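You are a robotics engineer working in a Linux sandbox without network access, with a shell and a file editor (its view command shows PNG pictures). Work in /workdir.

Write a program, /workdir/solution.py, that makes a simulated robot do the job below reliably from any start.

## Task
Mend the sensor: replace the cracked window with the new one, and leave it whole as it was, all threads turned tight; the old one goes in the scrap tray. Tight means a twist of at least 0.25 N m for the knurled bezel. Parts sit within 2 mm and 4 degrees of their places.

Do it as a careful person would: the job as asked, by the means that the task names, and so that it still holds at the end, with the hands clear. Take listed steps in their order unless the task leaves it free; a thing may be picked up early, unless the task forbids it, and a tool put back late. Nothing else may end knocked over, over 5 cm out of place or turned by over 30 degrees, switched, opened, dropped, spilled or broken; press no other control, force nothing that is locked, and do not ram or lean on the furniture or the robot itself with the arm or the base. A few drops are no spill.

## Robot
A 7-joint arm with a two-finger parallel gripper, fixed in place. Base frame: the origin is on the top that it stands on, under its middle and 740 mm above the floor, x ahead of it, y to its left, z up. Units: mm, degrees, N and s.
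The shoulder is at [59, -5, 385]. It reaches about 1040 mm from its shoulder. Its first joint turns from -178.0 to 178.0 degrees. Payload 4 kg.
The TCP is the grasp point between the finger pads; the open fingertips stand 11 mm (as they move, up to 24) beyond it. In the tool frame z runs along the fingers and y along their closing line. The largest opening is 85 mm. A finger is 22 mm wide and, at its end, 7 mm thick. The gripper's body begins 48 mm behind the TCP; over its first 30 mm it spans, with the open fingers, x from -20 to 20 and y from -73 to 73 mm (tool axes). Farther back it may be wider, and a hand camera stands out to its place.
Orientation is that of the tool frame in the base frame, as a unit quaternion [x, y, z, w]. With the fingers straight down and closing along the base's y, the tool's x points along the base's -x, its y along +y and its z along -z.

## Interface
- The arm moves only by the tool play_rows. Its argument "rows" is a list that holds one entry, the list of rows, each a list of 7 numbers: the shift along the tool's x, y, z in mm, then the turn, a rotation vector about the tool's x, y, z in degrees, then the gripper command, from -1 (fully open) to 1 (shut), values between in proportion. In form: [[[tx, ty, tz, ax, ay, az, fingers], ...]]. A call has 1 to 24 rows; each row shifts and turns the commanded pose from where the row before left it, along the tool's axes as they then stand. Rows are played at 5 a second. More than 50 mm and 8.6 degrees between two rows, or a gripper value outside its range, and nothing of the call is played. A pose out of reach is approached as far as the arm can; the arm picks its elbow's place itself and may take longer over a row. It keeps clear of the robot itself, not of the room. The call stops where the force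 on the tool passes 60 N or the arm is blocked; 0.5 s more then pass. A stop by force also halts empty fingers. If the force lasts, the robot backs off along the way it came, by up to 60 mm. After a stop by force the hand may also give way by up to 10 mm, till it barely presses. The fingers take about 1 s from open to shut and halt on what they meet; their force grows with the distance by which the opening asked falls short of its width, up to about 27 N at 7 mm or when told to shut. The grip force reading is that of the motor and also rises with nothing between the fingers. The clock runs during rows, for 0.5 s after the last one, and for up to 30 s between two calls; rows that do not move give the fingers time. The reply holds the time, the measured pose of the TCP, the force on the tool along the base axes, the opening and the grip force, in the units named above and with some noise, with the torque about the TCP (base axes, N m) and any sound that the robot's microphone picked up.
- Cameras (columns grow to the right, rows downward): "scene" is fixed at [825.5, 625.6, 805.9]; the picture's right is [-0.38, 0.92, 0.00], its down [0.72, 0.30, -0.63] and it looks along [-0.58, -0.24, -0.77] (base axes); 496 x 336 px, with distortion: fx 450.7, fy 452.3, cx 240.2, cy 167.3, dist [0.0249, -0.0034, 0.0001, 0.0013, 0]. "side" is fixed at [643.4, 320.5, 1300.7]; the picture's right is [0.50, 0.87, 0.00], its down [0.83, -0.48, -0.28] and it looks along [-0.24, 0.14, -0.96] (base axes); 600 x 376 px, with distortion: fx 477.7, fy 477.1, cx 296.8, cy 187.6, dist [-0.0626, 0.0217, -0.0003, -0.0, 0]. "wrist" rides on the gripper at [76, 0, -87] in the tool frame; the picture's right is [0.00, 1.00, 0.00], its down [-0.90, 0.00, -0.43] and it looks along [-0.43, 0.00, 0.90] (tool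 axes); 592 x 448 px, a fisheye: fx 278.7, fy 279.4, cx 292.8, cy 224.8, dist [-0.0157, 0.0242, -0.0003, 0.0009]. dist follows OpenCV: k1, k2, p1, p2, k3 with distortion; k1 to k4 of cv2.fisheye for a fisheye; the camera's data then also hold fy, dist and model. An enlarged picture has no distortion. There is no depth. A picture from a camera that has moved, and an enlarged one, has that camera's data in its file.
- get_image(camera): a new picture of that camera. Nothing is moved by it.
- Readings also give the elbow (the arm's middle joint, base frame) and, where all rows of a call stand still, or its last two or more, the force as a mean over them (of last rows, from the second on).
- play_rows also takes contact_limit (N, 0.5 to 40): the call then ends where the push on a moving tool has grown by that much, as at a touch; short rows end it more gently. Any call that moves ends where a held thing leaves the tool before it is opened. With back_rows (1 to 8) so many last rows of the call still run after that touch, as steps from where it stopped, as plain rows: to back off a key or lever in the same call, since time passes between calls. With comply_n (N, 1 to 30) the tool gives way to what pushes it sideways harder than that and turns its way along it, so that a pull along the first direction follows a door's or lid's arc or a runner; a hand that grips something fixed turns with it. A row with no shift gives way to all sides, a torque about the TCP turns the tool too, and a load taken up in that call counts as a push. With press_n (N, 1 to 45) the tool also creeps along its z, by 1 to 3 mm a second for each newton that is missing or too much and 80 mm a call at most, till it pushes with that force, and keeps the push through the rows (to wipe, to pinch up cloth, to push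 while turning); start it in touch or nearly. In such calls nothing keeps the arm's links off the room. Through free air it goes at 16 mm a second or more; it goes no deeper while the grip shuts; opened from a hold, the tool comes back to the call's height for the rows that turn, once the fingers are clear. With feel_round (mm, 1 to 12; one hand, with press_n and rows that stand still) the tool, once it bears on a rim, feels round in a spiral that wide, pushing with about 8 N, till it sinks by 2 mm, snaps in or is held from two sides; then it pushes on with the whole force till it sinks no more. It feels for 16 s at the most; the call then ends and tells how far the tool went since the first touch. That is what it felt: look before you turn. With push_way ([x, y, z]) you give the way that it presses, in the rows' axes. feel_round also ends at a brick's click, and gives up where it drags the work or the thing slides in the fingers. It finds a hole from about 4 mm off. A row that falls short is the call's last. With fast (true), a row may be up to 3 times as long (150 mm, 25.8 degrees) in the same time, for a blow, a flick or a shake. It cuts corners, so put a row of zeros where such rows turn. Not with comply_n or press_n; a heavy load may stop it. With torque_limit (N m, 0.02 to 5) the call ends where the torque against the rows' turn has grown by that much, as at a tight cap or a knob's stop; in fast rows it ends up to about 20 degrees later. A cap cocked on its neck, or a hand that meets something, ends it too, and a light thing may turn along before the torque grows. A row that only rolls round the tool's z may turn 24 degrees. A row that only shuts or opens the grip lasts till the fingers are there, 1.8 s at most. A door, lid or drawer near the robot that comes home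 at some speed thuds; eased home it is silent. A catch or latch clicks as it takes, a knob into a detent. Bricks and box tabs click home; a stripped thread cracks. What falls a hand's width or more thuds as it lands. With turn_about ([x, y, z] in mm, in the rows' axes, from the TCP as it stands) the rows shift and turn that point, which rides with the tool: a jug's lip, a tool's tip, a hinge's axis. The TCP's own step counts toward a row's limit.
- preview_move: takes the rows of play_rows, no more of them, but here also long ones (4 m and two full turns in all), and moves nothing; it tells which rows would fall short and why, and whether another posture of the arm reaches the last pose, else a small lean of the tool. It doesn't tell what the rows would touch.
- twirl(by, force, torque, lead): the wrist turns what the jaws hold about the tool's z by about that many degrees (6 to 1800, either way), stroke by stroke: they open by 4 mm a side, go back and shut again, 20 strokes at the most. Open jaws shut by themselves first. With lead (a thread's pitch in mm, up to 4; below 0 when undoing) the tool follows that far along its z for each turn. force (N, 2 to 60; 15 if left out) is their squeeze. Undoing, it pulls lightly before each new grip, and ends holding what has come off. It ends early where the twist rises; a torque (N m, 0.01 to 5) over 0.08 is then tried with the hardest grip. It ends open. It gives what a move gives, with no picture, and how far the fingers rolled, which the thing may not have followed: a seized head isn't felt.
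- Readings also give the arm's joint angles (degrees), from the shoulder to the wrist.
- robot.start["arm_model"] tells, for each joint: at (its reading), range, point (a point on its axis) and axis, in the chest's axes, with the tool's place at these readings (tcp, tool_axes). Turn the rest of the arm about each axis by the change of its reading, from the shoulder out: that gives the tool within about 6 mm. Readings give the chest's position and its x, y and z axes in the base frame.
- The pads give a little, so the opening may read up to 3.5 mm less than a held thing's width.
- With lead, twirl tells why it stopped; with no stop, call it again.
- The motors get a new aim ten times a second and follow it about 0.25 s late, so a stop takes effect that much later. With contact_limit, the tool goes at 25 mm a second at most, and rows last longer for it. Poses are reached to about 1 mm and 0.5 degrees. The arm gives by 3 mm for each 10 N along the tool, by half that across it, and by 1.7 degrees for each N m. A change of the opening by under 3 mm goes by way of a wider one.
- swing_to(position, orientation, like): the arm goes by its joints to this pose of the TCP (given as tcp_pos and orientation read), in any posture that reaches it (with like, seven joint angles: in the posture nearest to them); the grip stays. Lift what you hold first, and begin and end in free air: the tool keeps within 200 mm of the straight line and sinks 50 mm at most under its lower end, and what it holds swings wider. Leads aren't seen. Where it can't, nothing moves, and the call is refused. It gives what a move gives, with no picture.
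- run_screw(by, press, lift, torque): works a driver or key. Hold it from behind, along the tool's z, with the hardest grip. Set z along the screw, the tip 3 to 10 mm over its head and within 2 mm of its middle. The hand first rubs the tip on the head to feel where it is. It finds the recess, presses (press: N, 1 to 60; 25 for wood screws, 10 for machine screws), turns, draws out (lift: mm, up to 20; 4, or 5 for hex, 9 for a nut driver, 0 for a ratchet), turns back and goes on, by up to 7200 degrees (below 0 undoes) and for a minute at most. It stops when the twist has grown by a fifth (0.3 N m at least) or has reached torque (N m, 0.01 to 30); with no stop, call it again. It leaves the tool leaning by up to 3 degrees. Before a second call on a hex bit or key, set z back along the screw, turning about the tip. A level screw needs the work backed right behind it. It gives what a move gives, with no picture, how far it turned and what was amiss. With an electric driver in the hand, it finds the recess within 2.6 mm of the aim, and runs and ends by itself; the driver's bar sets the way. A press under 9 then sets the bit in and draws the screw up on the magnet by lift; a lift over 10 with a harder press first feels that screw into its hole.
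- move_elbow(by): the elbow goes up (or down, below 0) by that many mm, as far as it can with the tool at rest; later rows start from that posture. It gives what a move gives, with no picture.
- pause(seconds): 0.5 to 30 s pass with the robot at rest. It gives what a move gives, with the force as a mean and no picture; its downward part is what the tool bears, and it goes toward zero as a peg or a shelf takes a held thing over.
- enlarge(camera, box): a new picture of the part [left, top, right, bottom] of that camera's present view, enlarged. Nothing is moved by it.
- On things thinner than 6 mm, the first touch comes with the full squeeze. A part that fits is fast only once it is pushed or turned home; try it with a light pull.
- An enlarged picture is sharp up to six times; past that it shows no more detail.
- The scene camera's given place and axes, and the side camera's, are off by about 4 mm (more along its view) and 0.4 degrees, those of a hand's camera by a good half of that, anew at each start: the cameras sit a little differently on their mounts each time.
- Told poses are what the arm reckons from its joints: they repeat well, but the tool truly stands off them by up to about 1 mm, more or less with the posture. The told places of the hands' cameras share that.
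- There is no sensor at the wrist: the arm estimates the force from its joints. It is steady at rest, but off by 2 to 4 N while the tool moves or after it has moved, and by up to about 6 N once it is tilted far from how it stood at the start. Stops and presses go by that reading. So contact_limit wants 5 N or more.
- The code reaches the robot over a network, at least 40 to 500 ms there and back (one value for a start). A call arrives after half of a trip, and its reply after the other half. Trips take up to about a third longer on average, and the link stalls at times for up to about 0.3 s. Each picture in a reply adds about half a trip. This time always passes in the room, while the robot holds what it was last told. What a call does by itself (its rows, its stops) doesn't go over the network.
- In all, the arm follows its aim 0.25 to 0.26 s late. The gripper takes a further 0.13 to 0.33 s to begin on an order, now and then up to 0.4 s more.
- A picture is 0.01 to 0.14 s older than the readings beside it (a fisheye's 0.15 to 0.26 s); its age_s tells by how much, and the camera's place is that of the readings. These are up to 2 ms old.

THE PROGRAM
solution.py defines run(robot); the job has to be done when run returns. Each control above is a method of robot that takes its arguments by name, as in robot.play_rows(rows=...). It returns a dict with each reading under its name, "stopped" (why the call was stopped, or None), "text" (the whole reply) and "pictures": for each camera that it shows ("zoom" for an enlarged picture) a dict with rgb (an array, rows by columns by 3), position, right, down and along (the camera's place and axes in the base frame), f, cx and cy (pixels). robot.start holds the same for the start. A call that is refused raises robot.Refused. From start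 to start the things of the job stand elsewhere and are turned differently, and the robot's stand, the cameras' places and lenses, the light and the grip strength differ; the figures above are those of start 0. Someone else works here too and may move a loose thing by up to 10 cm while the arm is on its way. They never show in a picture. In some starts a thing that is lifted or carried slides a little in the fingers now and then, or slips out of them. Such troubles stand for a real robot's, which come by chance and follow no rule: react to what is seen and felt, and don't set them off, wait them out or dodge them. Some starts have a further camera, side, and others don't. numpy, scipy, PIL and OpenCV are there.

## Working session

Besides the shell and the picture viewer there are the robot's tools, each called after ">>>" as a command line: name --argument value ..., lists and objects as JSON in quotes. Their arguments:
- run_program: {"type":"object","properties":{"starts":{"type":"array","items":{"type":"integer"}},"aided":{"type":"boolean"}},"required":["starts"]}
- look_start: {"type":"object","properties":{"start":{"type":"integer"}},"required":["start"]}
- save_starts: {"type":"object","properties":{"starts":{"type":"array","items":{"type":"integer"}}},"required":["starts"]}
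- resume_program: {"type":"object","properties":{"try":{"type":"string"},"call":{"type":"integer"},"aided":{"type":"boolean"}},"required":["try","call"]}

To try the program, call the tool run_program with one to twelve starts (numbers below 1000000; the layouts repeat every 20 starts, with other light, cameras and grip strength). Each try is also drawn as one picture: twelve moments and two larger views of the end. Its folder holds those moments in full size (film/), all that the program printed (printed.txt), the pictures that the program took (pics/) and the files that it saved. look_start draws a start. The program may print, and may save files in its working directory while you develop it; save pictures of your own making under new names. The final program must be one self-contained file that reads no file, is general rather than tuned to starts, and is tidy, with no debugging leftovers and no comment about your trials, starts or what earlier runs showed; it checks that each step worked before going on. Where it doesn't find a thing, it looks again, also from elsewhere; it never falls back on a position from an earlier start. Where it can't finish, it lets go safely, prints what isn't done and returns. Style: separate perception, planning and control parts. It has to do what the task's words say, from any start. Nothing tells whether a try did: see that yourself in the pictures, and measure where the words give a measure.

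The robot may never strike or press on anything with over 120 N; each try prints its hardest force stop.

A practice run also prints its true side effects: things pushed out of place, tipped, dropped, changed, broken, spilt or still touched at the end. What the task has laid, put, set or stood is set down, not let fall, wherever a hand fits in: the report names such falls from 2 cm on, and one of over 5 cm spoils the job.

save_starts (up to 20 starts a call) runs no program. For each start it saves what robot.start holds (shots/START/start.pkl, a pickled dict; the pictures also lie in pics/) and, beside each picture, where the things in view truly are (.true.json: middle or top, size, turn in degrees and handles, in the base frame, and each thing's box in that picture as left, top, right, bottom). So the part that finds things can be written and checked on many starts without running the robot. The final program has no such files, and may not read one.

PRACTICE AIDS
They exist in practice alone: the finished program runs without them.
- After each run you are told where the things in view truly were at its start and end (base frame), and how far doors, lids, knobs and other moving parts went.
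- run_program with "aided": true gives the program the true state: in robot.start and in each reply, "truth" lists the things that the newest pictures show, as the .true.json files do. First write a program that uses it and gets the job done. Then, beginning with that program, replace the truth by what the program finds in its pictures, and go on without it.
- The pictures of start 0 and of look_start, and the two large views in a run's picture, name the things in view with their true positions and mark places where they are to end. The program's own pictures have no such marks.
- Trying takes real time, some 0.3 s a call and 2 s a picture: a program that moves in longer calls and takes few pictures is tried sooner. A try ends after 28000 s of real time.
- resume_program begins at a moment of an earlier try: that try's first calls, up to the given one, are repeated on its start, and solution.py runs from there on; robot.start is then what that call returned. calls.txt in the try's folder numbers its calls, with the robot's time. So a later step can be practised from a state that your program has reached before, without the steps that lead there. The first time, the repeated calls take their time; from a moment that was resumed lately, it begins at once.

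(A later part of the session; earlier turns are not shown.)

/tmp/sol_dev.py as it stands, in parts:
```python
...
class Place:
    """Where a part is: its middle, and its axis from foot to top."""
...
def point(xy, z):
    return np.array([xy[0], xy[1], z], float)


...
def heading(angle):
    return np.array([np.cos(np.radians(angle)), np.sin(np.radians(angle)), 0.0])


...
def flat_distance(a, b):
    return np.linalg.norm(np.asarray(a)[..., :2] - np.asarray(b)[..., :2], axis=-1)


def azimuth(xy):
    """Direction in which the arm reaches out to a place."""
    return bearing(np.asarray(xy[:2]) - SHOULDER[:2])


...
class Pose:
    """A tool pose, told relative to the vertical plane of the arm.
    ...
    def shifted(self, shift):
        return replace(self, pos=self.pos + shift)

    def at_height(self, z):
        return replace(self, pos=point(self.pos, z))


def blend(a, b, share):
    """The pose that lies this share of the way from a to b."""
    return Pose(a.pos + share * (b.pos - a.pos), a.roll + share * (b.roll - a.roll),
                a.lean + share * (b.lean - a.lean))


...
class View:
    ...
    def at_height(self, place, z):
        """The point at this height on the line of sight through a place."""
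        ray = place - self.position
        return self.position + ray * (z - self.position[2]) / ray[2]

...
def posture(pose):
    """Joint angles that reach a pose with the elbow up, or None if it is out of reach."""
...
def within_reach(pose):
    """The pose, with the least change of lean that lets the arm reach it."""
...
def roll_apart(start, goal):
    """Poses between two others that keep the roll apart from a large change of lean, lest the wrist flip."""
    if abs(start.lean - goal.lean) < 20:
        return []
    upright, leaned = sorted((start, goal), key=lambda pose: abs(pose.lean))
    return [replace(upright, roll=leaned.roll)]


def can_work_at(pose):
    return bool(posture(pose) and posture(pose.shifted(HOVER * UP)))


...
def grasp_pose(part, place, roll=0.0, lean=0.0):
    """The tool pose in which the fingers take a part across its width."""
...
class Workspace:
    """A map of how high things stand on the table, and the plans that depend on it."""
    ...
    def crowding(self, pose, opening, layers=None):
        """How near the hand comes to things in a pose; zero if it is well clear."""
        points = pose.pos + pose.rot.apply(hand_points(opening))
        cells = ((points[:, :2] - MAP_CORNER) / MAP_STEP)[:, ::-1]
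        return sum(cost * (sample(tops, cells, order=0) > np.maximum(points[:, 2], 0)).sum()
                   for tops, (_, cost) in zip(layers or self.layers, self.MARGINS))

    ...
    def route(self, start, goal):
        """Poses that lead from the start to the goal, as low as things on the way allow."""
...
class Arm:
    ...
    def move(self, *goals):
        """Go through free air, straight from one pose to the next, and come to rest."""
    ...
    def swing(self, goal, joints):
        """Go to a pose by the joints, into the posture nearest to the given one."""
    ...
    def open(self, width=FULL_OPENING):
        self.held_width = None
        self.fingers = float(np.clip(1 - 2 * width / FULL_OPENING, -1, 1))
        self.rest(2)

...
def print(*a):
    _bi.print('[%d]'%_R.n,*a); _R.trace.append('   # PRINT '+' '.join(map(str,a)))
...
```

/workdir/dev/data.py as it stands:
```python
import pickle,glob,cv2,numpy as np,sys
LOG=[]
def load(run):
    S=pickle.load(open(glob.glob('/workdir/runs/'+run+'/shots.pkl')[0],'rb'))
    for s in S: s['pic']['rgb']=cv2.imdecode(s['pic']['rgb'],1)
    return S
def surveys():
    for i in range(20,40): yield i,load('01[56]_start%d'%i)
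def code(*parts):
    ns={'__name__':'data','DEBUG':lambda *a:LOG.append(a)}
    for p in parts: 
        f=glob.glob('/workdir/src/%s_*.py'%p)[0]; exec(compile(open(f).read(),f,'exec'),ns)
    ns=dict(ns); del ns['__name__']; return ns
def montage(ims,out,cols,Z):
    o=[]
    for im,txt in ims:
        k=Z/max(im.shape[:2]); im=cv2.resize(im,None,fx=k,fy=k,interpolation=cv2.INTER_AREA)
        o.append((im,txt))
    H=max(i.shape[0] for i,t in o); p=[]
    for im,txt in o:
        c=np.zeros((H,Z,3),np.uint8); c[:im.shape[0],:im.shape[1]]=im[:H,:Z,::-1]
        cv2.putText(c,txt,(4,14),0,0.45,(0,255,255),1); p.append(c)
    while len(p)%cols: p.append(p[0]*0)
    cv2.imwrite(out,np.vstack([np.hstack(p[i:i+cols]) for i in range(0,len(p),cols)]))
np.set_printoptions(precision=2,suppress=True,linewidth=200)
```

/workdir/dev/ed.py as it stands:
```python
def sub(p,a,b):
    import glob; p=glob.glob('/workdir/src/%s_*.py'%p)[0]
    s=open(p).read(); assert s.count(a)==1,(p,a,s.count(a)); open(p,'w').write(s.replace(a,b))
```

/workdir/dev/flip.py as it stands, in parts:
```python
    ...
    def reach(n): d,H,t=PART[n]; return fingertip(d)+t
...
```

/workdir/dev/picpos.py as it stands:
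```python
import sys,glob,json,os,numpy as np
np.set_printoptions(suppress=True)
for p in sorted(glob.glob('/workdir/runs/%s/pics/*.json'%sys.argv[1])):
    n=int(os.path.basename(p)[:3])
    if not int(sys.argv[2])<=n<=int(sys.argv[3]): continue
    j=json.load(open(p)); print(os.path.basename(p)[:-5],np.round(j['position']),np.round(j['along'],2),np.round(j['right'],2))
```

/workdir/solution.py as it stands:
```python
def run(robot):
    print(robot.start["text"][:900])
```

```bash
cd /workdir && awk '$1>=168 && $1<=225' runs/047_start1023/calls.txt | tr '\n' ';'; python3 - <<'E'
import pickle,glob
for s in (1023,1020,3,0):
    p=glob.glob(f'/workdir/shots/{s}/start.pkl')
    if p:
        d=pickle.load(open(p[0],'rb')); print(s,d['arm_model'])
E
```

```text
168 326.9 s enlarge;169 338.0 s play_rows;170 339.5 s play_rows;171 341.0 s move_elbow;172 342.4 s play_rows;173 343.6 s play_rows;174 343.8 s get_image;175 344.2 s enlarge;176 347.2 s play_rows;177 347.3 s get_image;178 350.1 s play_rows;179 350.2 s get_image;180 350.6 s get_image;181 350.9 s get_image;182 358.7 s play_rows;183 358.8 s enlarge;184 360.9 s play_rows;185 362.3 s play_rows;186 363.6 s play_rows;187 364.4 s play_rows;188 365.7 s play_rows;189 371.1 s play_rows;190 374.5 s play_rows;191 375.9 s play_rows;192 377.2 s play_rows;193 377.3 s get_image;194 379.7 s play_rows;195 379.8 s get_image;196 382.5 s play_rows;197 382.6 s get_image;198 382.9 s get_image;199 383.2 s get_image;200 389.0 s play_rows;201 390.2 s play_rows;202 395.6 s play_rows;203 399.1 s play_rows;204 400.9 s move_elbow;205 402.0 s play_rows;206 403.2 s play_rows;207 403.3 s get_image;208 405.8 s play_rows;209 405.9 s get_image;210 408.7 s play_rows;211 408.8 s get_image;212 409.1 s get_image;213 409.4 s get_image;214 416.5 s play_rows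;215 420.1 s play_rows;216 422.1 s move_elbow;217 423.1 s play_rows;218 424.3 s play_rows;219 424.4 s get_image;220 424.8 s enlarge;221 428.0 s play_rows;222 428.1 s get_image;223 430.8 s play_rows;224 430.9 s get_image;225 431.2 s get_image;3 {'at': [32.0, 17.54, -12.9, 94.75, 4.15, 68.18, 134.11], 'range': [[-175.0, 175.0], [-126.0, 126.0], [-175.0, 175.0], [2.0, 145.0], [-175.0, 175.0], [-117.0, 117.0], [-175.0, 175.0]], 'point': [[60.0, 0.0, -128.3], [62.8, -4.6, 0.0], [120.0, 23.6, 200.6], [169.3, 61.8, 401.7], [299.6, 205.2, 324.6], [368.0, 275.9, 285.2], [367.8, 276.0, 117.8]], 'axis': [[0.0, 0.0, 1.0], [-0.5299, 0.8481, 0.0], [-0.2556, -0.1597, -0.9535], [-0.6971, 0.7139, 0.0673], [-0.6465, -0.6663, 0.3717], [-0.7177, 0.6964, 0.0], [0.0, 0.0, 1.0]], 'slides': [False, False, False, False, False, False, False], 'tcp': [367.8, 276.0, -24.3], 'tool_axes': [[-1.0, 0.0005, 0.0], [0.0005, 1.0, 0.0], [0.0, 0.0, -1.0]]}
0 {'at': [-15.65, 19.93, -47.36, 100.44, 15.87, 66.57, 143.63], 'range': [[-175.0, 175.0], [-126.0, 126.0], [-175.0, 175.0], [2.0, 145.0], [-175.0, 175.0], [-117.0, 117.0], [-175.0, 175.0]], 'point': [[60.0, 0.0, -128.3], [58.6, -5.2, 0.0], [125.9, -30.7, 197.8], [191.9, -44.7, 397.2], [342.8, 74.2, 315.9], [420.9, 132.0, 273.8], [420.9, 132.1, 106.4]], 'axis': [[0.0, 0.0, 1.0], [0.2697, 0.9629, 0.0], [-0.3283, 0.092, -0.9401], [-0.4832, 0.8388, 0.2508], [-0.7387, -0.5444, 0.3975], [-0.5933, 0.805, -0.0002], [-0.0003, 0.0, 1.0]], 'slides': [False, False, False, False, False, False, False], 'tcp': [420.9, 132.1, -35.7], 'tool_axes': [[-1.0, -0.0004, -0.0003], [-0.0004, 1.0, 0.0], [0.0003, 0.0, -1.0]]}
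```

>>> resume_program --try "047_start1023" --call 182 --aided true

```text
start 1023: the program ran to its end; ended at 359 s after 0 calls; force stops 0; side effects: none; picture: runs/052_start1023/film.png
truly, at the start (base frame, mm): new window middle [172.0, 760.0, 8.0], turned 39.0 degrees; seal ring middle [190.0, 550.0, 88.0], turned -90.0 degrees; knurled bezel middle [190.0, 550.0, 83.0], turned -90.0 degrees; cracked window middle [190.0, 550.0, 80.0], turned -90.0 degrees; scrap tray inside top [92.0, 347.0, 4.0], turned -125.0 degrees; scrap tray middle [92.0, 347.0, 14.0], turned -125.0 degrees; service leaflet middle [406.0, 617.0, 133.0], turned -96.0 degrees
truly, at the end (base frame, mm): new window middle [190.0, 550.0, 80.0], turned 35.0 degrees; seal ring middle [191.0, 551.0, 88.0], turned -105.0 degrees; knurled bezel middle [156.0, 260.0, 15.0], turned 88.0 degrees; cracked window middle [92.0, 348.0, 12.0], turned -82.0 degrees; scrap tray inside top [92.0, 347.0, 4.0], turned -125.0 degrees; scrap tray middle [92.0, 347.0, 14.0], turned -125.0 degrees; wipe carton middle [350.0, 80.0, 30.0], turned -98.0 degrees; bezel carton middle [520.0, 180.0, 30.0], turned -87.0 degrees; service leaflet middle [406.0, 617.0, 133.0], turned -96.0 degrees
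t: 358.7
tcp_pos: [156.5, 261.0, 74.8]
orientation: [0.304, 0.953, -0.001, -0.002]
ft_force: [-0.8, -0.1, 0.8]
torque: [-0.13, -0.13, -0.01]
grip_width: 85.3
gripper_force: 0.0
joint angles: [68.8, 41.8, -0.4, 138.4, 45.1, 0.0, 30.3]
elbow: [166.0, 259.1, 699.2]
joints allow a turn about the tool's z of: [0.0, -160.0]
chest position: [-0.1, 0.0, 384.7]
chest axes: [[1.0, 0.0, 0.0], [0.0, 1.0, 0.0], [0.0, 0.0, 1.0]]
```

>>> resume_program --try "047_start1023" --call 187 --aided true

```text
start 1023: the program ran to its end; ended at 364 s after 0 calls; force stops 0; side effects: none; picture: runs/053_start1023/film.png
truly, at the start (base frame, mm): new window middle [172.0, 760.0, 8.0], turned 39.0 degrees; seal ring middle [190.0, 550.0, 88.0], turned -90.0 degrees; knurled bezel middle [190.0, 550.0, 83.0], turned -90.0 degrees; cracked window middle [190.0, 550.0, 80.0], turned -90.0 degrees; scrap tray inside top [92.0, 347.0, 4.0], turned -125.0 degrees; scrap tray middle [92.0, 347.0, 14.0], turned -125.0 degrees; service leaflet middle [406.0, 617.0, 133.0], turned -96.0 degrees
truly, at the end (base frame, mm): new window middle [190.0, 550.0, 80.0], turned 35.0 degrees; seal ring middle [191.0, 551.0, 88.0], turned -105.0 degrees; knurled bezel middle [156.0, 260.0, 15.0], turned 88.0 degrees; cracked window middle [92.0, 348.0, 12.0], turned -82.0 degrees; scrap tray inside top [92.0, 347.0, 4.0], turned -125.0 degrees; scrap tray middle [92.0, 347.0, 14.0], turned -125.0 degrees; wipe carton middle [350.0, 80.0, 30.0], turned -98.0 degrees; bezel carton middle [520.0, 180.0, 30.0], turned -87.0 degrees; service leaflet middle [406.0, 617.0, 133.0], turned -96.0 degrees
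t: 364.4
tcp_pos: [156.6, 259.5, 74.9]
orientation: [0.304, 0.953, -0.001, -0.002]
ft_force: [-0.5, 1.1, -0.3]
torque: [-0.12, -0.01, 0.07]
grip_width: 72.4
gripper_force: 0.0
joint angles: [69.1, 41.7, 0.1, 138.7, 45.2, -0.4, 30.4]
elbow: [165.0, 260.1, 699.2]
out of reach, approached as far as the arm can: row 1 (row 1: the arm would meet the robot's body; short by 5.0 mm and 0.0 degrees)
joints allow a turn about the tool's z of: [180.0, -270.0]
chest position: [-0.1, 0.0, 384.7]
chest axes: [[1.0, 0.0, 0.0], [0.0, 1.0, 0.0], [0.0, 0.0, 1.0]]
```

>>> resume_program --try "047_start1023" --call 200 --aided true

```text
start 1023: the program ran to its end; ended at 389 s after 0 calls; force stops 0; side effects: none; picture: runs/054_start1023/film.png
truly, at the start (base frame, mm): new window middle [172.0, 760.0, 8.0], turned 39.0 degrees; seal ring middle [190.0, 550.0, 88.0], turned -90.0 degrees; knurled bezel middle [190.0, 550.0, 83.0], turned -90.0 degrees; cracked window middle [190.0, 550.0, 80.0], turned -90.0 degrees; scrap tray inside top [92.0, 347.0, 4.0], turned -125.0 degrees; scrap tray middle [92.0, 347.0, 14.0], turned -125.0 degrees; service leaflet middle [406.0, 617.0, 133.0], turned -96.0 degrees
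truly, at the end (base frame, mm): new window middle [190.0, 550.0, 80.0], turned 35.0 degrees; seal ring middle [191.0, 551.0, 88.0], turned -105.0 degrees; knurled bezel middle [156.0, 260.0, 15.0], turned 88.0 degrees; cracked window middle [92.0, 348.0, 12.0], turned -82.0 degrees; scrap tray inside top [92.0, 347.0, 4.0], turned -125.0 degrees; scrap tray middle [92.0, 347.0, 14.0], turned -125.0 degrees; wipe carton middle [350.0, 80.0, 30.0], turned -98.0 degrees; bezel carton middle [520.0, 180.0, 30.0], turned -87.0 degrees; service leaflet middle [406.0, 617.0, 133.0], turned -96.0 degrees
t: 389.0
tcp_pos: [156.7, 259.2, 79.8]
orientation: [0.304, 0.953, 0.0, 0.001]
ft_force: [0.4, -0.6, -0.3]
torque: [0.01, 0.04, 0.08]
grip_width: 85.3
gripper_force: 0.0
joint angles: [28.0, 64.9, -63.4, 137.4, 90.7, 54.2, -14.9]
elbow: [398.0, 170.1, 569.2]
out of reach, approached as far as the arm can: row 18 (row 18: the arm would meet the robot's body; short by 5.0 mm and 0.0 degrees)
joints allow a turn about the tool's z of: [160.0, -160.0]
chest position: [-0.1, 0.0, 384.7]
chest axes: [[1.0, 0.0, 0.0], [0.0, 1.0, 0.0], [0.0, 0.0, 1.0]]
```

```bash
cd /workdir && cat src/[a-d]_*.py > solution.py && cat >> solution.py <<'E'
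def DEBUG(*a): pass
def rows_for(arm, poses):
    pos, rot, rows = arm.sent_pos, arm.sent_rot, []
    for p in poses:
        rows.append([*rot.inv().apply(p.pos-pos).tolist(), *(rot.inv()*p.rot).as_rotvec(degrees=True).tolist(), arm.fingers])
        pos, rot = p.pos, p.rot
    return rows
def run(robot):
    arm=Arm(robot)
    arm.move(Pose(np.array([220,400,200.]),0,0))
    out=open('prev.txt','w')
    def ok(poses,show=False):
        r=robot.preview_move(rows=[rows_for(arm,poses)])
        if show: print({k:v for k,v in r.items() if k!='pictures'})
        out.write(str([(p.pos.round().tolist(),p.roll,p.lean) for p in poses[-1:]])+' '+r['text'].replace('\n',' | ')+'\n')
        return 'short' not in r['text']
    place=Place(np.array([156,260,14.5]),UP)
    g=grasp_pose(BEZEL,place,75,0); ok([g.at_height(200),g],True)
    g=grasp_pose(BEZEL,Place(np.array([220,400,14.5]),UP),75,0); ok([g.at_height(200),g],True)
    for lean in (-30,-20,-10,0,10):
        for roll in range(-150,151,50):
            g=grasp_pose(BEZEL,place,roll,lean); ok([g.at_height(200),g])
E
```

```text
(no output)
```

>>> resume_program --try "047_start1023" --call 181 --aided true

```text
start 1023: the program ran to its end; ended at 360 s after 38 calls; force stops 0; side effects: none; picture: runs/055_start1023/film.png
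truly, at the start (base frame, mm): new window middle [172.0, 760.0, 8.0], turned 39.0 degrees; seal ring middle [190.0, 550.0, 88.0], turned -90.0 degrees; knurled bezel middle [190.0, 550.0, 83.0], turned -90.0 degrees; cracked window middle [190.0, 550.0, 80.0], turned -90.0 degrees; scrap tray inside top [92.0, 347.0, 4.0], turned -125.0 degrees; scrap tray middle [92.0, 347.0, 14.0], turned -125.0 degrees; service leaflet middle [406.0, 617.0, 133.0], turned -96.0 degrees
truly, at the end (base frame, mm): new window middle [190.0, 550.0, 80.0], turned 35.0 degrees; seal ring middle [191.0, 551.0, 88.0], turned -105.0 degrees; knurled bezel middle [156.0, 260.0, 15.0], turned 88.0 degrees; cracked window middle [92.0, 348.0, 12.0], turned -82.0 degrees; scrap tray inside top [92.0, 347.0, 4.0], turned -125.0 degrees; scrap tray middle [92.0, 347.0, 14.0], turned -125.0 degrees; service leaflet middle [406.0, 617.0, 133.0], turned -96.0 degrees; wipe carton middle [350.0, 80.0, 30.0], turned -98.0 degrees; bezel carton middle [520.0, 180.0, 30.0], turned -87.0 degrees
me': 'new window', 'centre': [190.0, 550.0, 80.0], 'size': [34.0, 34.0, 16.0], 'yaw': 35.0, 'tilt': 0, 'foot_top_z': [72.0, 88.0]}, {'name': 'seal ring', 'centre': [191.0, 551.0, 88.0], 'size': [42.0, 42.0, 12.0], 'yaw': -105.0, 'tilt': 0, 'foot_top_z': [82.0, 94.0]}, {'name': 'knurled bezel', 'centre': [156.0, 260.0, 15.0], 'size': [54.0, 54.0, 29.0], 'yaw': 88.0, 'tilt': 0, 'foot_top_z': [0.0, 29.0]}, {'name': 'cracked window', 'centre': [92.0, 348.0, 12.0], 'size': [34.0, 34.0, 16.0], 'yaw': -82.0, 'tilt': 0, 'foot_top_z': [4.0, 20.0]}, {'name': 'scrap tray inside', 'top': [92.0, 347.0, 4.0], 'size': [128.0, 98.0], 'yaw': -125.0}, {'name': 'scrap tray', 'centre': [92.0, 347.0, 14.0], 'size': [140.0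, 110.0, 28.0], 'yaw': -125.0, 'tilt': 0, 'foot_top_z': [0.0, 28.0]}, {'name': 'service leaflet', 'centre': [406.0, 617.0, 133.0], 'size': [420.0, 193.0, 265.0], 'yaw': -96.0, 'tilt': 0, 'foot_top_z': [0.0, 265.0]}, {'name': 'wipe carton', 'centre': [350.0, 80.0, 30.0], 'size': [130.0, 90.0, 60.0], 'yaw': -98.0, 'tilt': 0, 'foot_top_z': [0.0, 60.0]}, {'name': 'bezel carton', 'centre': [520.0, 180.0, 30.0], 'size': [130.0, 90.0, 60.0], 'yaw': -87.0, 'tilt': 0, 'foot_top_z': [0.0, 60.0]}]}
{'stopped': None, 'text': 'every row is in reach', 'every row is in reach': '', 'truth': [{'name': 'new window', 'centre': [190.0, 550.0, 80.0], 'size': [34.0, 34.0, 16.0], 'yaw': 35.0, 'tilt': 0, 'foot_top_z': [72.0, 88.0]}, {'name': 'seal ring', 'centre': [191.0, 551.0, 88.0], 'size': [42.0, 42.0, 12.0], 'yaw': -105.0, 'tilt': 0, 'foot_top_z': [82.0, 94.0]}, {'name': 'knurled bezel', 'centre': [156.0, 260.0, 15.0], 'size': [54.0, 54.0, 29.0], 'yaw': 88.0, 'tilt': 0, 'foot_top_z': [0.0, 29.0]}, {'name': 'cracked window', 'centre': [92.0, 348.0, 12.0], 'size': [34.0, 34.0, 16.0], 'yaw': -82.0, 'tilt': 0, 'foot_top_z': [4.0, 20.0]}, {'name': 'scrap tray inside', 'top': [92.0, 347.0, 4.0], 'size': [128.0, 98.0], 'yaw': -125.0}, {'name': 'scrap tray', 'centre': [92.0, 347.0, 14.0], 'size': [140.0, 110.0, 28.0], 'yaw': -125.0, 'tilt': 0, 'foot_top_z': [0.0, 28.0]}, {'name': 'service leaflet', 'centre': [406.0, 617.0, 133.0], 'size': [420.0, 193.0, 265.0], 'yaw': -96.0, 'tilt': 0, 'foot_top_z': [0.0, 265.0]}, {'name': 'wipe carton', 'centre': [350.0, 80.0, 30.0], 'size': [130.0, 90.0, 60.0], 'yaw': -98.0, 'tilt': 0, 'foot_top_z': [0.0, 60.0]}, {'name': 'bezel carton', 'centre': [520.0, 180.0, 30.0], 'size': [130.0, 90.0, 60.0], 'yaw': -87.0, 'tilt': 0, 'foot_top_z': [0.0, 60.0]}]}
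```

```bash
cd /workdir && cut -c1-260 runs/055_start1023/prev.txt | sed -E 's/\[\(\[[^]]*\], //'
```

```text
75, 0)] would fall short: row 2 (row 2: the arm would meet the robot's body; short by 58.0 mm and 0.0 degrees; no clear posture reaches the last pose from here; it does with the tool turned by [-24.0, 17.0, 0.0] degrees about the base a
75, 0)] every row is in reach
-150, -30)] every row is in reach
-100, -30)] every row is in reach
-50, -30)] every row is in reach
0, -30)] every row is in reach
50, -30)] every row is in reach
100, -30)] every row is in reach
150, -30)] every row is in reach
-150, -20)] every row is in reach
-100, -20)] every row is in reach
-50, -20)] every row is in reach
0, -20)] every row is in reach
50, -20)] every row is in reach
100, -20)] every row is in reach
150, -20)] every row is in reach
-150, -10)] every row is in reach
-100, -10)] would fall short: row 2 (row 2: the arm would meet the robot's body; short by 37.0 mm and 0.0 degrees; no clear posture reaches the last pose from here; it does with the tool turned by [-14.0, -4.0, 1.0] degrees about the ba
-50, -10)] every row is in reach
0, -10)] every row is in reach
50, -10)] every row is in reach
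100, -10)] every row is in reach
150, -10)] every row is in reach
-150, 0)] every row is in reach
-100, 0)] would fall short: row 2 (row 2: the arm would meet the robot's body; short by 55.0 mm and 0.0 degrees; no clear posture reaches the last pose from here; it does with the tool turned by [-29.0, -8.0, 0.0] degrees about the base
-50, 0)] every row is in reach
0, 0)] every row is in reach
50, 0)] would fall short: row 2 (row 2: the arm would meet the robot's body; short by 45.0 mm and 0.0 degrees; no clear posture reaches the last pose from here; it does with the tool turned by [-7.0, 13.0, 0.0] degrees about the base ax
100, 0)] every row is in reach
150, 0)] every row is in reach
-150, 10)] would fall short: row 2 (row 2: joint 4, 7 at its end (1 is at the shoulder); short by 144.0 mm and 0.0 degrees; no clear posture reaches the last pose from here; it does with the tool turned by [-9.0, -12.0, -3.0] degrees ab
-100, 10)] would fall short: row 2 (row 2: joint 4 at its end (1 is at the shoulder); short by 150.0 mm and 0.0 degrees; no clear posture reaches the last pose from here; it does with the tool turned by [-8.0, 29.0, 4.0] degrees about t
-50, 10)] would fall short: row 2 (row 2: joint 4 at its end (1 is at the shoulder); short by 122.0 mm and 0.0 degrees; no clear posture reaches the last pose from here; it does with the tool turned by [-6.0, -13.0, -3.0] degrees about 
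0, 10)] would fall short: row 2 (row 2: joint 4 at its end (1 is at the shoulder); short by 122.0 mm and 0.0 degrees; no clear posture reaches the last pose from here; it does with the tool turned by [5.0, 14.0, 3.0] degrees about the b
50, 10)] would fall short: row 2 (row 2: joint 4 at its end (1 is at the shoulder); short by 122.0 mm and 0.0 degrees; no clear posture reaches the last pose from here; it does with the tool turned by [-26.0, -15.0, -4.0] degrees about 
100, 10)] would fall short: row 2 (row 2: joint 4 at its end (1 is at the shoulder); short by 122.0 mm and 0.0 degrees; no clear posture reaches the last pose from here; it does with the tool turned by [-15.0, 3.0, 0.0] degrees about th
150, 10)] would fall short: row 2 (row 2: joint 4 at its end (1 is at the shoulder); short by 122.0 mm and 0.0 degrees; no clear posture reaches the last pose from here; it does with the tool turned by [-15.0, 1.0, -1.0] degrees about t
```

```bash
cd /workdir && cat src/[a-d]_*.py > solution.py && cat >> solution.py <<'E'
def DEBUG(*a): pass
def rows_for(arm, poses):
    pos, rot, rows = arm.sent_pos, arm.sent_rot, []
    for p in poses:
        rows.append([*rot.inv().apply(p.pos-pos).tolist(), *(rot.inv()*p.rot).as_rotvec(degrees=True).tolist(), arm.fingers])
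        pos, rot = p.pos, p.rot
    return rows
def run(robot):
    arm=Arm(robot)
    for az in (10,40,60,75,90,105,120):
        top=Pose(point(SHOULDER+400*heading(az),360)); arm.swing(top,posture(top))
        line=[]
        for roll,lean in ((0,-30),(0,0),(75,0),(-75,0),(150,0),(-150,0),(0,30),(0,60)):
            lo,hi,why=120,560,'-'
            while hi-lo>8:
                r=(lo+hi)/2
                g=grasp_pose(SEAL,Place(point(SHOULDER+r*heading(az),6),UP),roll,lean)
                far=replace(g,pos=point(SHOULDER+580*heading(az),90))
                t=robot.preview_move(rows=[rows_for(arm,[replace(far,lean=0),far,g.shifted(50*UP),g])])['text']
                if 'short' in t: lo=r; why='B' if 'body' in t else 'J' if 'joint' in t else '?'
                else: hi=r
            m=next(r for r in range(120,600,4) if can_work_at(grasp_pose(SEAL,Place(point(SHOULDER+r*heading(az),6),UP),roll,lean)))
            line.append('%d/%d: %d%s (%d)'%(roll,lean,hi,why,m))
        print(az,*line,sep='  ')
E
```

```text
(no output)
```

>>> resume_program --try "047_start1023" --call 181 --aided true

```text
start 1023: the program ran to its end; ended at 412 s after 350 calls; force stops 0; side effects: none; picture: runs/056_start1023/film.png
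truly, at the start (base frame, mm): new window middle [172.0, 760.0, 8.0], turned 39.0 degrees; seal ring middle [190.0, 550.0, 88.0], turned -90.0 degrees; knurled bezel middle [190.0, 550.0, 83.0], turned -90.0 degrees; cracked window middle [190.0, 550.0, 80.0], turned -90.0 degrees; scrap tray inside top [92.0, 347.0, 4.0], turned -125.0 degrees; scrap tray middle [92.0, 347.0, 14.0], turned -125.0 degrees; service leaflet middle [406.0, 617.0, 133.0], turned -96.0 degrees
truly, at the end (base frame, mm): new window middle [190.0, 550.0, 80.0], turned 35.0 degrees; seal ring middle [191.0, 551.0, 88.0], turned -105.0 degrees; knurled bezel middle [156.0, 260.0, 15.0], turned 88.0 degrees; cracked window middle [92.0, 348.0, 12.0], turned -82.0 degrees; scrap tray inside top [92.0, 347.0, 4.0], turned -125.0 degrees; scrap tray middle [92.0, 347.0, 14.0], turned -125.0 degrees
10  0/-30: 126- (120)  0/0: 230J (252)  75/0: 230J (252)  -75/0: 236J (252)  150/0: 230J (252)  -150/0: 236J (252)  0/30: 395J (412)  0/60: 463J (480)
40  0/-30: 126- (120)  0/0: 230J (252)  75/0: 230J (252)  -75/0: 236J (252)  150/0: 230J (252)  -150/0: 236J (252)  0/30: 395J (412)  0/60: 463J (480)
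60  0/-30: 216B (120)  0/0: 236J (252)  75/0: 250B (252)  -75/0: 236J (252)  150/0: 230J (252)  -150/0: 271B (252)  0/30: 395J (412)  0/60: 463J (480)
75  0/-30: 216B (120)  0/0: 243B (252)  75/0: 298B (252)  -75/0: 291B (252)  150/0: 250B (252)  -150/0: 257B (252)  0/30: 395J (412)  0/60: 463J (480)
90  0/-30: 223B (120)  0/0: 236J (252)  75/0: 291B (252)  -75/0: 291B (252)  150/0: 264B (252)  -150/0: 264B (252)  0/30: 395J (412)  0/60: 463J (480)
105  0/-30: 243B (120)  0/0: 257B (252)  75/0: 305B (252)  -75/0: 298B (252)  150/0: 305B (252)  -150/0: 291B (252)  0/30: 395J (412)  0/60: 525B (480)
120  0/-30: 243B (120)  0/0: 291B (252)  75/0: 333B (252)  -75/0: 326B (252)  150/0: 319B (252)  -150/0: 319B (252)  0/30: 443B (412)  0/60: 560B (480)
```

```bash
cd /workdir && python3 dev/picpos.py 047_start1021 185 330 | cut -c1-40 | paste - - ; awk '$1>=165 && $1<=250' runs/047_start1021/calls.txt | sed 's/play_rows/p/; s/ s / /' | tr '\n' ';'; cat dev/ed.py
```

```text
186_zoom [458. 161. 151.] [-0.4  -0.16 -	192_zoom [459. 162. 162.] [-0.4  -0.16 -
195_zoom [579. 119. 243.] [-0.15  0.4  -	205_zoom [470.  35. 150.] [-0.43 -0.03 -
212_zoom [471.  38. 162.] [-0.43 -0.03 -	214_zoom [611. 143. 240.] [-0.34  0.27 -
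222_wrist [833. 117. 231.] [-0.38 -0.05 	224_zoom [833. 117. 167.] [-0.38 -0.05 -
230_zoom [779. 108. 195.] [ 0.07  0.02 -	231_wrist [779. 108. 194.] [ 0.07  0.02 
234_zoom [522. 270. 170.] [-0.42  0.07 -	243_zoom [622. 216. 215.] [-0.4  -0.15 -
256_zoom [623. 216. 224.] [-0.4  -0.15 -	259_zoom [470.  35. 160.] [-0.43 -0.03 -
261_zoom [408.  39. 160.] [-0.43 -0.04 -	271_zoom [624. 216. 216.] [-0.4  -0.15 -
279_zoom [623. 216. 228.] [-0.4  -0.15 -	282_zoom [459. 161. 162.] [-0.4  -0.15 -
290_zoom [622. 216. 221.] [-0.4  -0.15 -	299_zoom [623. 217. 219.] [-0.4  -0.15 -
165 355.2 move_elbow;166 355.2 enlarge;167 356.8 p;168 358.2 p;169 359.0 p;170 361.5 p;171 363.3 p;172 364.6 p;173 370.0 p;174 372.0 p;175 372.0 enlarge;176 374.6 p;177 376.1 p;178 377.5 p;179 378.6 p;180 379.6 p;181 379.7 enlarge;182 385.3 p;183 385.3 enlarge;184 387.3 p;185 388.7 p;186 391.4 p;187 393.7 p;188 395.1 p;189 400.4 p;190 400.5 get_image;191 402.2 p;192 402.3 enlarge;193 404.9 p;194 407.1 p;195 408.5 p;196 409.6 p;197 411.7 p;198 411.8 enlarge;199 412.3 get_image;200 417.9 p;201 419.6 p;202 419.7 enlarge;203 421.2 p;204 422.1 p;205 422.9 p;206 425.4 p;207 427.2 p;208 428.6 p;209 433.5 p;210 433.6 enlarge;211 435.1 p;212 435.9 p;213 436.6 p;214 437.4 p;215 438.1 p;216 439.5 p;217 440.3 p;218 442.7 p;219 444.2 p;220 445.4 p;221 446.4 p;222 446.4 enlarge;223 450.0 p;224 451.2 p;225 451.2 enlarge;226 454.5 p;227 454.5 enlarge;228 456.1 p;229 457.1 p;230 457.8 p;231 460.4 p;232 462.1 p;233 463.5 p;234 468.9 p;235 469.8 p;236 469.9 enlarge;237 471.5 p;238 472.2 p;239 473.6 p;240 475.9 p;241 477.5 p;242 478.6 p;243 479.6 p;244 479.6 enlarge;245 482.9 p;246 484.3 p;247 484.3 enlarge;248 486.0 p;249 487.0 p;250 489.8 p;def sub(p,a,b):
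    import glob; p=glob.glob('/workdir/src/%s_*.py'%p)[0]
    s=open(p).read(); assert s.count(a)==1,(p,a,s.count(a)); open(p,'w').write(s.replace(a,b))
```

```bash
cd /workdir && python3 dev/picpos.py 047_start1021 25 186 | cut -c1-28 | paste - - - - ; awk '$1>=62 && $1<=152' runs/047_start1021/calls.txt | sed 's/play_rows/p/; s/ s / /' | tr '\n' ';'; cat > solution.py <<'E'
def run(robot):
    print(robot.start["text"][:700].replace("\n"," | "))
    print([(t['name'],t['centre'],t['yaw'],t['tilt']) for t in robot.start['truth'] if t['name'] in ('knurled bezel','seal ring')])
E
```

```text
025_scene [1257. -944. 1150.	026_side [ 625.  269. 1043.]	031_zoom [491. 242. 251.] [ 	033_zoom [494. 238. 202.] [ 
037_zoom [624. 217. 204.] [-	042_zoom [541. 116. 203.] [ 	046_zoom [622. 218. 203.] [-	050_zoom [544. 266. 230.] [ 
104_wrist [580. 121. 427.] [	105_zoom [580. 121. 427.] [-	108_wrist [623. 219. 428.] [	109_zoom [623. 219. 428.] [-
111_wrist [525. 261. 427.] [	112_zoom [525. 262. 427.] [ 	113_scene [1257. -944. 1150.	114_zoom [1257. -944. 1150.]
115_side [ 625.  269. 1043.]	116_zoom [ 625.  269. 1043.]	123_wrist [580. 120. 428.] [	124_zoom [580. 120. 428.] [-
127_wrist [623. 218. 428.] [	128_zoom [623. 219. 428.] [-	130_wrist [525. 261. 428.] [	131_zoom [525. 261. 428.] [ 
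132_scene [1257. -944. 1150.	133_zoom [1257. -944. 1150.]	134_side [ 625.  269. 1043.]	135_zoom [ 625.  269. 1043.]
139_zoom [525. 261. 288.] [ 	141_zoom [624. 218. 235.] [-	157_wrist [578. 118. 427.] [	159_wrist [621. 215. 427.] [
161_wrist [524. 259. 428.] [	162_scene [1257. -944. 1150.	163_side [ 625.  269. 1043.]	166_zoom [621. 217. 235.] [-
186_zoom [458. 161. 151.] [-			
62 109.8 p;63 111.6 p;64 116.7 p;65 118.1 p;66 119.0 p;67 123.9 p;68 124.7 p;69 126.4 p;70 131.6 p;71 133.0 p;72 133.9 p;73 138.8 p;74 139.6 p;75 141.3 p;76 144.5 p;77 145.9 p;78 147.7 p;79 148.9 p;80 153.6 p;81 155.3 move_elbow;82 157.4 p;83 158.6 p;84 158.7 get_image;85 158.9 enlarge;86 166.0 p;87 166.0 get_image;88 166.3 enlarge;89 173.9 p;90 174.0 get_image;91 174.3 enlarge;92 179.5 get_image;93 179.8 enlarge;94 185.0 get_image;95 185.3 enlarge;96 198.0 p;97 201.5 p;98 202.9 move_elbow;99 203.8 p;100 205.0 p;101 205.1 get_image;102 205.4 enlarge;103 212.9 p;104 212.9 get_image;105 213.2 enlarge;106 221.5 p;107 221.6 get_image;108 221.9 enlarge;109 227.3 get_image;110 227.6 enlarge;111 232.9 get_image;112 233.2 enlarge;113 242.3 p;114 245.4 move_elbow;115 245.5 enlarge;116 251.3 p;117 251.4 enlarge;118 258.6 p;119 259.6 p;120 262.6 p;121 265.1 p;122 265.9 p;123 267.6 p;124 270.4 p;125 271.9 p;126 273.1 p;127 276.8 p;128 279.2 move_elbow;129 280.8 p;130 281.9 p;131 282.0 get_image;132 284.3 p;133 284.3 get_image;134 286.9 p;135 287.0 get_image;136 287.3 get_image;137 287.5 get_image;138 294.4 p;139 296.7 move_elbow;140 296.8 enlarge;141 304.6 p;142 305.5 p;143 308.4 p;144 311.1 p;145 311.9 p;146 312.8 p;147 314.5 p;148 319.7 p;149 321.2 p;150 322.2 p;151 327.1 p;152 327.9 p;
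```

>>> resume_program --try "047_start1021" --call 117 --aided true

```text
start 1021: the program ran to its end; ended at 251 s after 0 calls; force stops 0; side effects: none; picture: runs/057_start1021/film.png
truly, at the start (base frame, mm): new window middle [446.0, 279.0, 8.0], turned -138.0 degrees; seal ring middle [550.0, 190.0, 88.0], turned 0.0 degrees; knurled bezel middle [550.0, 190.0, 83.0], turned 0.0 degrees; cracked window middle [550.0, 190.0, 80.0], turned 0.0 degrees; scrap tray inside top [763.0, 105.0, 4.0], turned -24.0 degrees; service leaflet middle [522.0, 495.0, 133.0], turned -18.0 degrees; seal carton middle [170.0, 510.0, 30.0], turned -4.0 degrees; window carton middle [80.0, 340.0, 30.0], turned 7.0 degrees
truly, at the end (base frame, mm): new window middle [446.0, 279.0, 8.0], turned -138.0 degrees; seal ring middle [550.0, 190.0, 88.0], turned 0.0 degrees; knurled bezel middle [550.0, 190.0, 88.0], turned -160.0 degrees; cracked window middle [550.0, 190.0, 80.0], turned 0.0 degrees; scrap tray inside top [763.0, 105.0, 4.0], turned -24.0 degrees; scrap tray middle [763.0, 105.0, 14.0], turned -24.0 degrees; service leaflet middle [522.0, 495.0, 133.0], turned -18.0 degrees
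2.40 times; it has an f, cx and cy of its own
[('seal ring', [550.0, 190.0, 88.0], 0.0, 0), ('knurled bezel', [550.0, 190.0, 88.0], -160.0, 0)]
```

>>> resume_program --try "047_start1021" --call 124 --aided true

```text
start 1021: the program ran to its end; ended at 270 s after 0 calls; force stops 0; side effects: window bezel is still touched; picture: runs/058_start1021/film.png
truly, at the start (base frame, mm): new window middle [446.0, 279.0, 8.0], turned -138.0 degrees; seal ring middle [550.0, 190.0, 88.0], turned 0.0 degrees; knurled bezel middle [550.0, 190.0, 83.0], turned 0.0 degrees; cracked window middle [550.0, 190.0, 80.0], turned 0.0 degrees; scrap tray inside top [763.0, 105.0, 4.0], turned -24.0 degrees; service leaflet middle [522.0, 495.0, 133.0], turned -18.0 degrees; seal carton middle [170.0, 510.0, 30.0], turned -4.0 degrees; window carton middle [80.0, 340.0, 30.0], turned 7.0 degrees
truly, at the end (base frame, mm): new window middle [446.0, 279.0, 8.0], turned -138.0 degrees; seal ring middle [550.0, 190.0, 88.0], turned 0.0 degrees; knurled bezel middle [550.0, 190.0, 88.0], turned -170.0 degrees; cracked window middle [550.0, 190.0, 80.0], turned 0.0 degrees; scrap tray inside top [763.0, 105.0, 4.0], turned -24.0 degrees; scrap tray middle [763.0, 105.0, 14.0], turned -24.0 degrees; service leaflet middle [522.0, 495.0, 133.0], turned -18.0 degrees
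t: 270.4 | tcp_pos: [550.6, 190.1, 97.4] | orientation: [0.998, -0.07, 0.001, 0.002] | ft_force: [2.2, 1.0, -0.4] | torque: [-0.38, 0.18, 0.11] | grip_width: 54.0 | gripper_force: 28.8 | joint angles: [38.5, 53.7, 29.6, 90.5, -33.9, 45.0, -2.6] | elbow: [331.0, 207.2, 630.9] | joints allow a turn about the tool's z of: [190.0, -250.0] | chest position: [-0.0, 0.1, 384.9] | chest axes: [[1.0, 0.0, 0.0], [0.0, 1.0, 0.0], [0.0, 0.0, 1.0]] | stopped in row 12: the held thing left the tool; the commanded pose is now the measured one
[('seal ring', [550.0, 190.0, 88.0], 0.0, 0), ('knurled bezel', [550.0, 190.0, 88.0], -170.0, 0)]
```

```bash
cd /workdir/dev && python3 - <<'E'
from ed import sub
sub('c','''def within_reach(pose):
    """The pose, with the least change of lean that lets the arm reach it."""
    for change in sorted(range(-60, 61, 3), key=abs):
        leaned = replace(pose, lean=pose.lean + change)
        if posture(leaned):
            return leaned
''','''def within_reach(pose, *neighbours):
    """The pose, with the least change of lean that lets the arm reach it and the ways to its neighbours."""
    for change in sorted(range(-60, 61, 3), key=abs):
        leaned = replace(pose, lean=pose.lean + change)
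        ways = [blend(leaned, other, eighths / 8) for other in neighbours for eighths in range(1, 8)]
        if all(map(posture, [leaned, *ways])):
            return leaned
''')
sub('c','''            up, over = (within_reach(end.at_height(max(height, end.pos[2]))) for end in (start, goal))
''','''            up, over = (within_reach(end.at_height(max(height, end.pos[2])), end) for end in (start, goal))
''')
E
cat > routes.py <<'E'
from data import *
globals().update(code('a','b','c'))
rng=np.random.default_rng(0)
def true_margin(p):
    wrist = p.pos - p.rot.apply(HAND_LENGTH * UP) - SHOULDER
    span=np.linalg.norm(wrist)
    if not 243<span<730: return span,0
    elbow = np.degrees(np.arccos((span ** 2 - UPPER_ARM ** 2 - FOREARM ** 2) / (2 * UPPER_ARM * FOREARM)))
    sh = np.degrees(np.arccos(wrist[2] / span)- np.arccos((UPPER_ARM ** 2 + span ** 2 - FOREARM ** 2) / (2 * UPPER_ARM * span)))
    return span,180-sh-elbow-p.lean
def rnd(az):
    while True:
        lean=rng.choice([0,0,rng.uniform(-30,60),60,-30]); p=Pose(point(SHOULDER+rng.uniform(230,850)*heading(az),25),0,lean)
        if can_work_at(p): return p.shifted(HOVER*UP)
bad=0;N=0
sp=Workspace(np.zeros(MAP.shape[:2]),np.array([500,100,80.]),None)
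for i in range(300):
    a,b=rnd(0),rnd(rng.uniform(-80,80))
    for h in TRAVEL_HEIGHTS:
        sp.crowding=lambda pose,o,h=h: 0 if pose.pos[2]>=h-1 or pose.pos[2]<100 else 99
        try: c=[a]+sp.route(a,b)
        except Mishap: print('mishap',a,b,h); continue
        m=np.array([[*true_margin(blend(*leg,s)),k] for k,leg in enumerate(zip(c,c[1:])) for s in np.linspace(0,1,15)])
        N+=1
        w=(m[:,0]<245)|(m[:,0]>725)|(abs(m[:,1])>116)
        if w.any():
            bad+=1
            if bad<15: print(h,[(int(flat_distance(p.pos,SHOULDER)),int(azimuth(p.pos)),int(p.lean)) for p in c],m[:,0].min().round(),set(m[w,2]))
print(bad,N)
E
python3 routes.py
```

```text
140.0 [(496, 0, 60), (496, 0, 54), (390, 74, 0), (390, 74, 0), (390, 74, 0)] 205.0 {np.float64(1.0)}
200.0 [(496, 0, 60), (496, 0, 48), (390, 74, 0), (390, 74, 0), (390, 74, 0)] 236.0 {np.float64(1.0)}
mishap Pose(pos=array([408.49,   0.  ,  75.  ]), roll=0, lean=np.float64(0.0)) Pose(pos=array([174.15, 460.76,  75.  ]), roll=0, lean=np.float64(60.0)) 260.0
mishap Pose(pos=array([408.49,   0.  ,  75.  ]), roll=0, lean=np.float64(0.0)) Pose(pos=array([174.15, 460.76,  75.  ]), roll=0, lean=np.float64(60.0)) 320.0
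140.0 [(281, 0, 0), (281, 0, 0), (281, 0, 0), (494, -23, 54), (494, -23, 60)] 235.0 {np.float64(2.0)}
140.0 [(546, 0, 60), (546, 0, 60), (400, -55, 28), (400, -55, 28), (400, -55, 28)] 203.0 {np.float64(1.0)}
200.0 [(546, 0, 60), (546, 0, 60), (400, -55, 28), (400, -55, 28), (400, -55, 28)] 207.0 {np.float64(1.0)}
260.0 [(546, 0, 60), (546, 0, 60), (400, -55, 28), (400, -55, 28), (400, -55, 28)] 226.0 {np.float64(1.0)}
mishap Pose(pos=array([529.45,   0.  ,  75.  ]), roll=0, lean=np.float64(60.0)) Pose(pos=array([ 473.73, -273.47,   75.  ]), roll=0, lean=np.float64(60.0)) 140.0
mishap Pose(pos=array([529.45,   0.  ,  75.  ]), roll=0, lean=np.float64(60.0)) Pose(pos=array([ 473.73, -273.47,   75.  ]), roll=0, lean=np.float64(60.0)) 200.0
mishap Pose(pos=array([529.45,   0.  ,  75.  ]), roll=0, lean=np.float64(60.0)) Pose(pos=array([ 473.73, -273.47,   75.  ]), roll=0, lean=np.float64(60.0)) 260.0
mishap Pose(pos=array([529.45,   0.  ,  75.  ]), roll=0, lean=np.float64(60.0)) Pose(pos=array([ 473.73, -273.47,   75.  ]), roll=0, lean=np.float64(60.0)) 320.0
140.0 [(580, 0, 28), (580, 0, 28), (580, 0, 28), (585, -75, 60), (585, -75, 60)] 241.0 {np.float64(2.0)}
200.0 [(580, 0, 28), (580, 0, 28), (580, 0, 28), (585, -75, 60), (585, -75, 60)] 240.0 {np.float64(2.0)}
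140.0 [(543, 0, 60), (543, 0, 60), (343, 73, 0), (343, 73, 0), (343, 73, 0)] 206.0 {np.float64(1.0)}
200.0 [(543, 0, 60), (543, 0, 60), (343, 73, 0), (343, 73, 0), (343, 73, 0)] 217.0 {np.float64(1.0)}
260.0 [(543, 0, 60), (543, 0, 60), (343, 73, 0), (343, 73, 0), (343, 73, 0)] 239.0 {np.float64(1.0)}
mishap Pose(pos=array([530.38,   0.  ,  75.  ]), roll=0, lean=np.float64(60.0)) Pose(pos=array([ 237.8 , -557.69,   75.  ]), roll=0, lean=np.float64(0.0)) 140.0
mishap Pose(pos=array([530.38,   0.  ,  75.  ]), roll=0, lean=np.float64(60.0)) Pose(pos=array([ 237.8 , -557.69,   75.  ]), roll=0, lean=np.float64(0.0)) 200.0
mishap Pose(pos=array([530.38,   0.  ,  75.  ]), roll=0, lean=np.float64(60.0)) Pose(pos=array([ 237.8 , -557.69,   75.  ]), roll=0, lean=np.float64(0.0)) 260.0
mishap Pose(pos=array([530.38,   0.  ,  75.  ]), roll=0, lean=np.float64(60.0)) Pose(pos=array([ 237.8 , -557.69,   75.  ]), roll=0, lean=np.float64(0.0)) 320.0
140.0 [(507, 0, 34), (507, 0, 34), (507, 0, 34), (652, -78, 60), (652, -78, 60)] 222.0 {np.float64(2.0)}
200.0 [(507, 0, 34), (507, 0, 34), (507, 0, 34), (652, -78, 60), (652, -78, 60)] 222.0 {np.float64(2.0)}
260.0 [(507, 0, 34), (507, 0, 34), (507, 0, 34), (652, -78, 60), (652, -78, 60)] 238.0 {np.float64(2.0)}
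mishap Pose(pos=array([703.29,   0.  ,  75.  ]), roll=0, lean=np.float64(60.0)) Pose(pos=array([ 201.29, -445.41,   75.  ]), roll=0, lean=np.float64(60.0)) 140.0
mishap Pose(pos=array([703.29,   0.  ,  75.  ]), roll=0, lean=np.float64(60.0)) Pose(pos=array([ 201.29, -445.41,   75.  ]), roll=0, lean=np.float64(60.0)) 200.0
mishap Pose(pos=array([703.29,   0.  ,  75.  ]), roll=0, lean=np.float64(60.0)) Pose(pos=array([ 201.29, -445.41,   75.  ]), roll=0, lean=np.float64(60.0)) 260.0
mishap Pose(pos=array([703.29,   0.  ,  75.  ]), roll=0, lean=np.float64(60.0)) Pose(pos=array([ 201.29, -445.41,   75.  ]), roll=0, lean=np.float64(60.0)) 320.0
mishap Pose(pos=array([532.41,   0.  ,  75.  ]), roll=0, lean=np.float64(60.0)) Pose(pos=array([ 239.41, -646.14,   75.  ]), roll=0, lean=np.float64(44.72733311147731)) 200.0
mishap Pose(pos=array([532.41,   0.  ,  75.  ]), roll=0, lean=np.float64(60.0)) Pose(pos=array([ 239.41, -646.14,   75.  ]), roll=0, lean=np.float64(44.72733311147731)) 260.0
mishap Pose(pos=array([532.41,   0.  ,  75.  ]), roll=0, lean=np.float64(60.0)) Pose(pos=array([ 239.41, -646.14,   75.  ]), roll=0, lean=np.float64(44.72733311147731)) 320.0
18 1183
```

```bash
cd /workdir/dev && python3 - <<'E'
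from ed import sub
sub('c','''def within_reach(pose, *neighbours):
    """The pose, with the least change of lean that lets the arm reach it and the ways to its neighbours."""
    for change in sorted(range(-60, 61, 3), key=abs):
        leaned = replace(pose, lean=pose.lean + change)
        ways = [blend(leaned, other, eighths / 8) for other in neighbours for eighths in range(1, 8)]
        if all(map(posture, [leaned, *ways])):
            return leaned
''','''def within_reach(pose):
    """The pose, with the least change of lean that lets the arm reach it."""
    for change in sorted(range(-60, 61, 3), key=abs):
        leaned = replace(pose, lean=pose.lean + change)
        if posture(leaned):
            return leaned
''')
sub('c','''def posture(pose):
    """Joint angles that reach a pose with the elbow up, or None if it is out of reach."""
    wrist = pose.pos - pose.rot.apply(HAND_LENGTH * UP) - SHOULDER
    span = np.linalg.norm(wrist)
    if not 252 < span < 708:
''','''def shoulder_to_wrist(pose):
    return pose.pos - pose.rot.apply(HAND_LENGTH * UP) - SHOULDER


def posture(pose):
    """Joint angles that reach a pose with the elbow up, or None if it is out of reach."""
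    wrist = shoulder_to_wrist(pose)
    span = np.linalg.norm(wrist)
    if not FOLDED + 15 < span < STRETCHED:
''')
sub('c','''def can_work_at(pose):
''','''def way_along(corners):
    return [blend(*leg, share) for leg in zip(corners, corners[1:]) for share in np.linspace(0, 1, 25)]


def bridge(start, goal, height):
    """The corners of a way at this height, leaning out only so far that the arm never folds up fully."""
    least_span = min(FOLDED + 7, np.linalg.norm(shoulder_to_wrist(start)) - 0.5)
    for most_lean in np.arange(LEAN_OUT, LEAN_IN, -5):
        up, over = (within_reach(replace(end.at_height(max(height, end.pos[2])), lean=min(end.lean, most_lean)))
                    for end in (start, goal))
        corners = [up, *roll_apart(up, over), over]
        way = way_along([start, *corners, goal])
        if all(np.linalg.norm(shoulder_to_wrist(pose)) > least_span for pose in way):
            break
    return corners


def can_work_at(pose):
''')
sub('c','''            up, over = (within_reach(end.at_height(max(height, end.pos[2])), end) for end in (start, goal))
            corners = [up, *roll_apart(up, over), over]
            way = [blend(*leg, share) for leg in zip(corners, corners[1:]) for share in np.linspace(0, 1, 25)]
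            if all(self.crowding(pose, FULL_OPENING) <= min(allowed, 19) for pose in way):
''','''            corners = bridge(start, goal, height)
            if all(self.crowding(pose, FULL_OPENING) <= min(allowed, 19) for pose in way_along(corners)):
''')
sub('a','''FULL_OPENING = 85.3
''','''FOLDED, STRETCHED = 243.0, 708.0  # least and greatest distance of the wrist from the shoulder
FULL_OPENING = 85.3
''')
E
sed -i 's/        N+=1/        N+=1; L.append(min(c[1].lean-min(a.lean,0),c[-2].lean-min(b.lean,0)))/; s/^bad=0;N=0/bad=0;N=0;L=[]/; s/^print(bad,N)/print(bad,N,np.percentile(L,[0,1,5,20,50]))/' routes.py; time python3 routes.py
```

```text
0 1200 [-25.   0.   0.   0.   0.]
real	0m14.276s
user	0m14.366s
sys	0m0.048s
```

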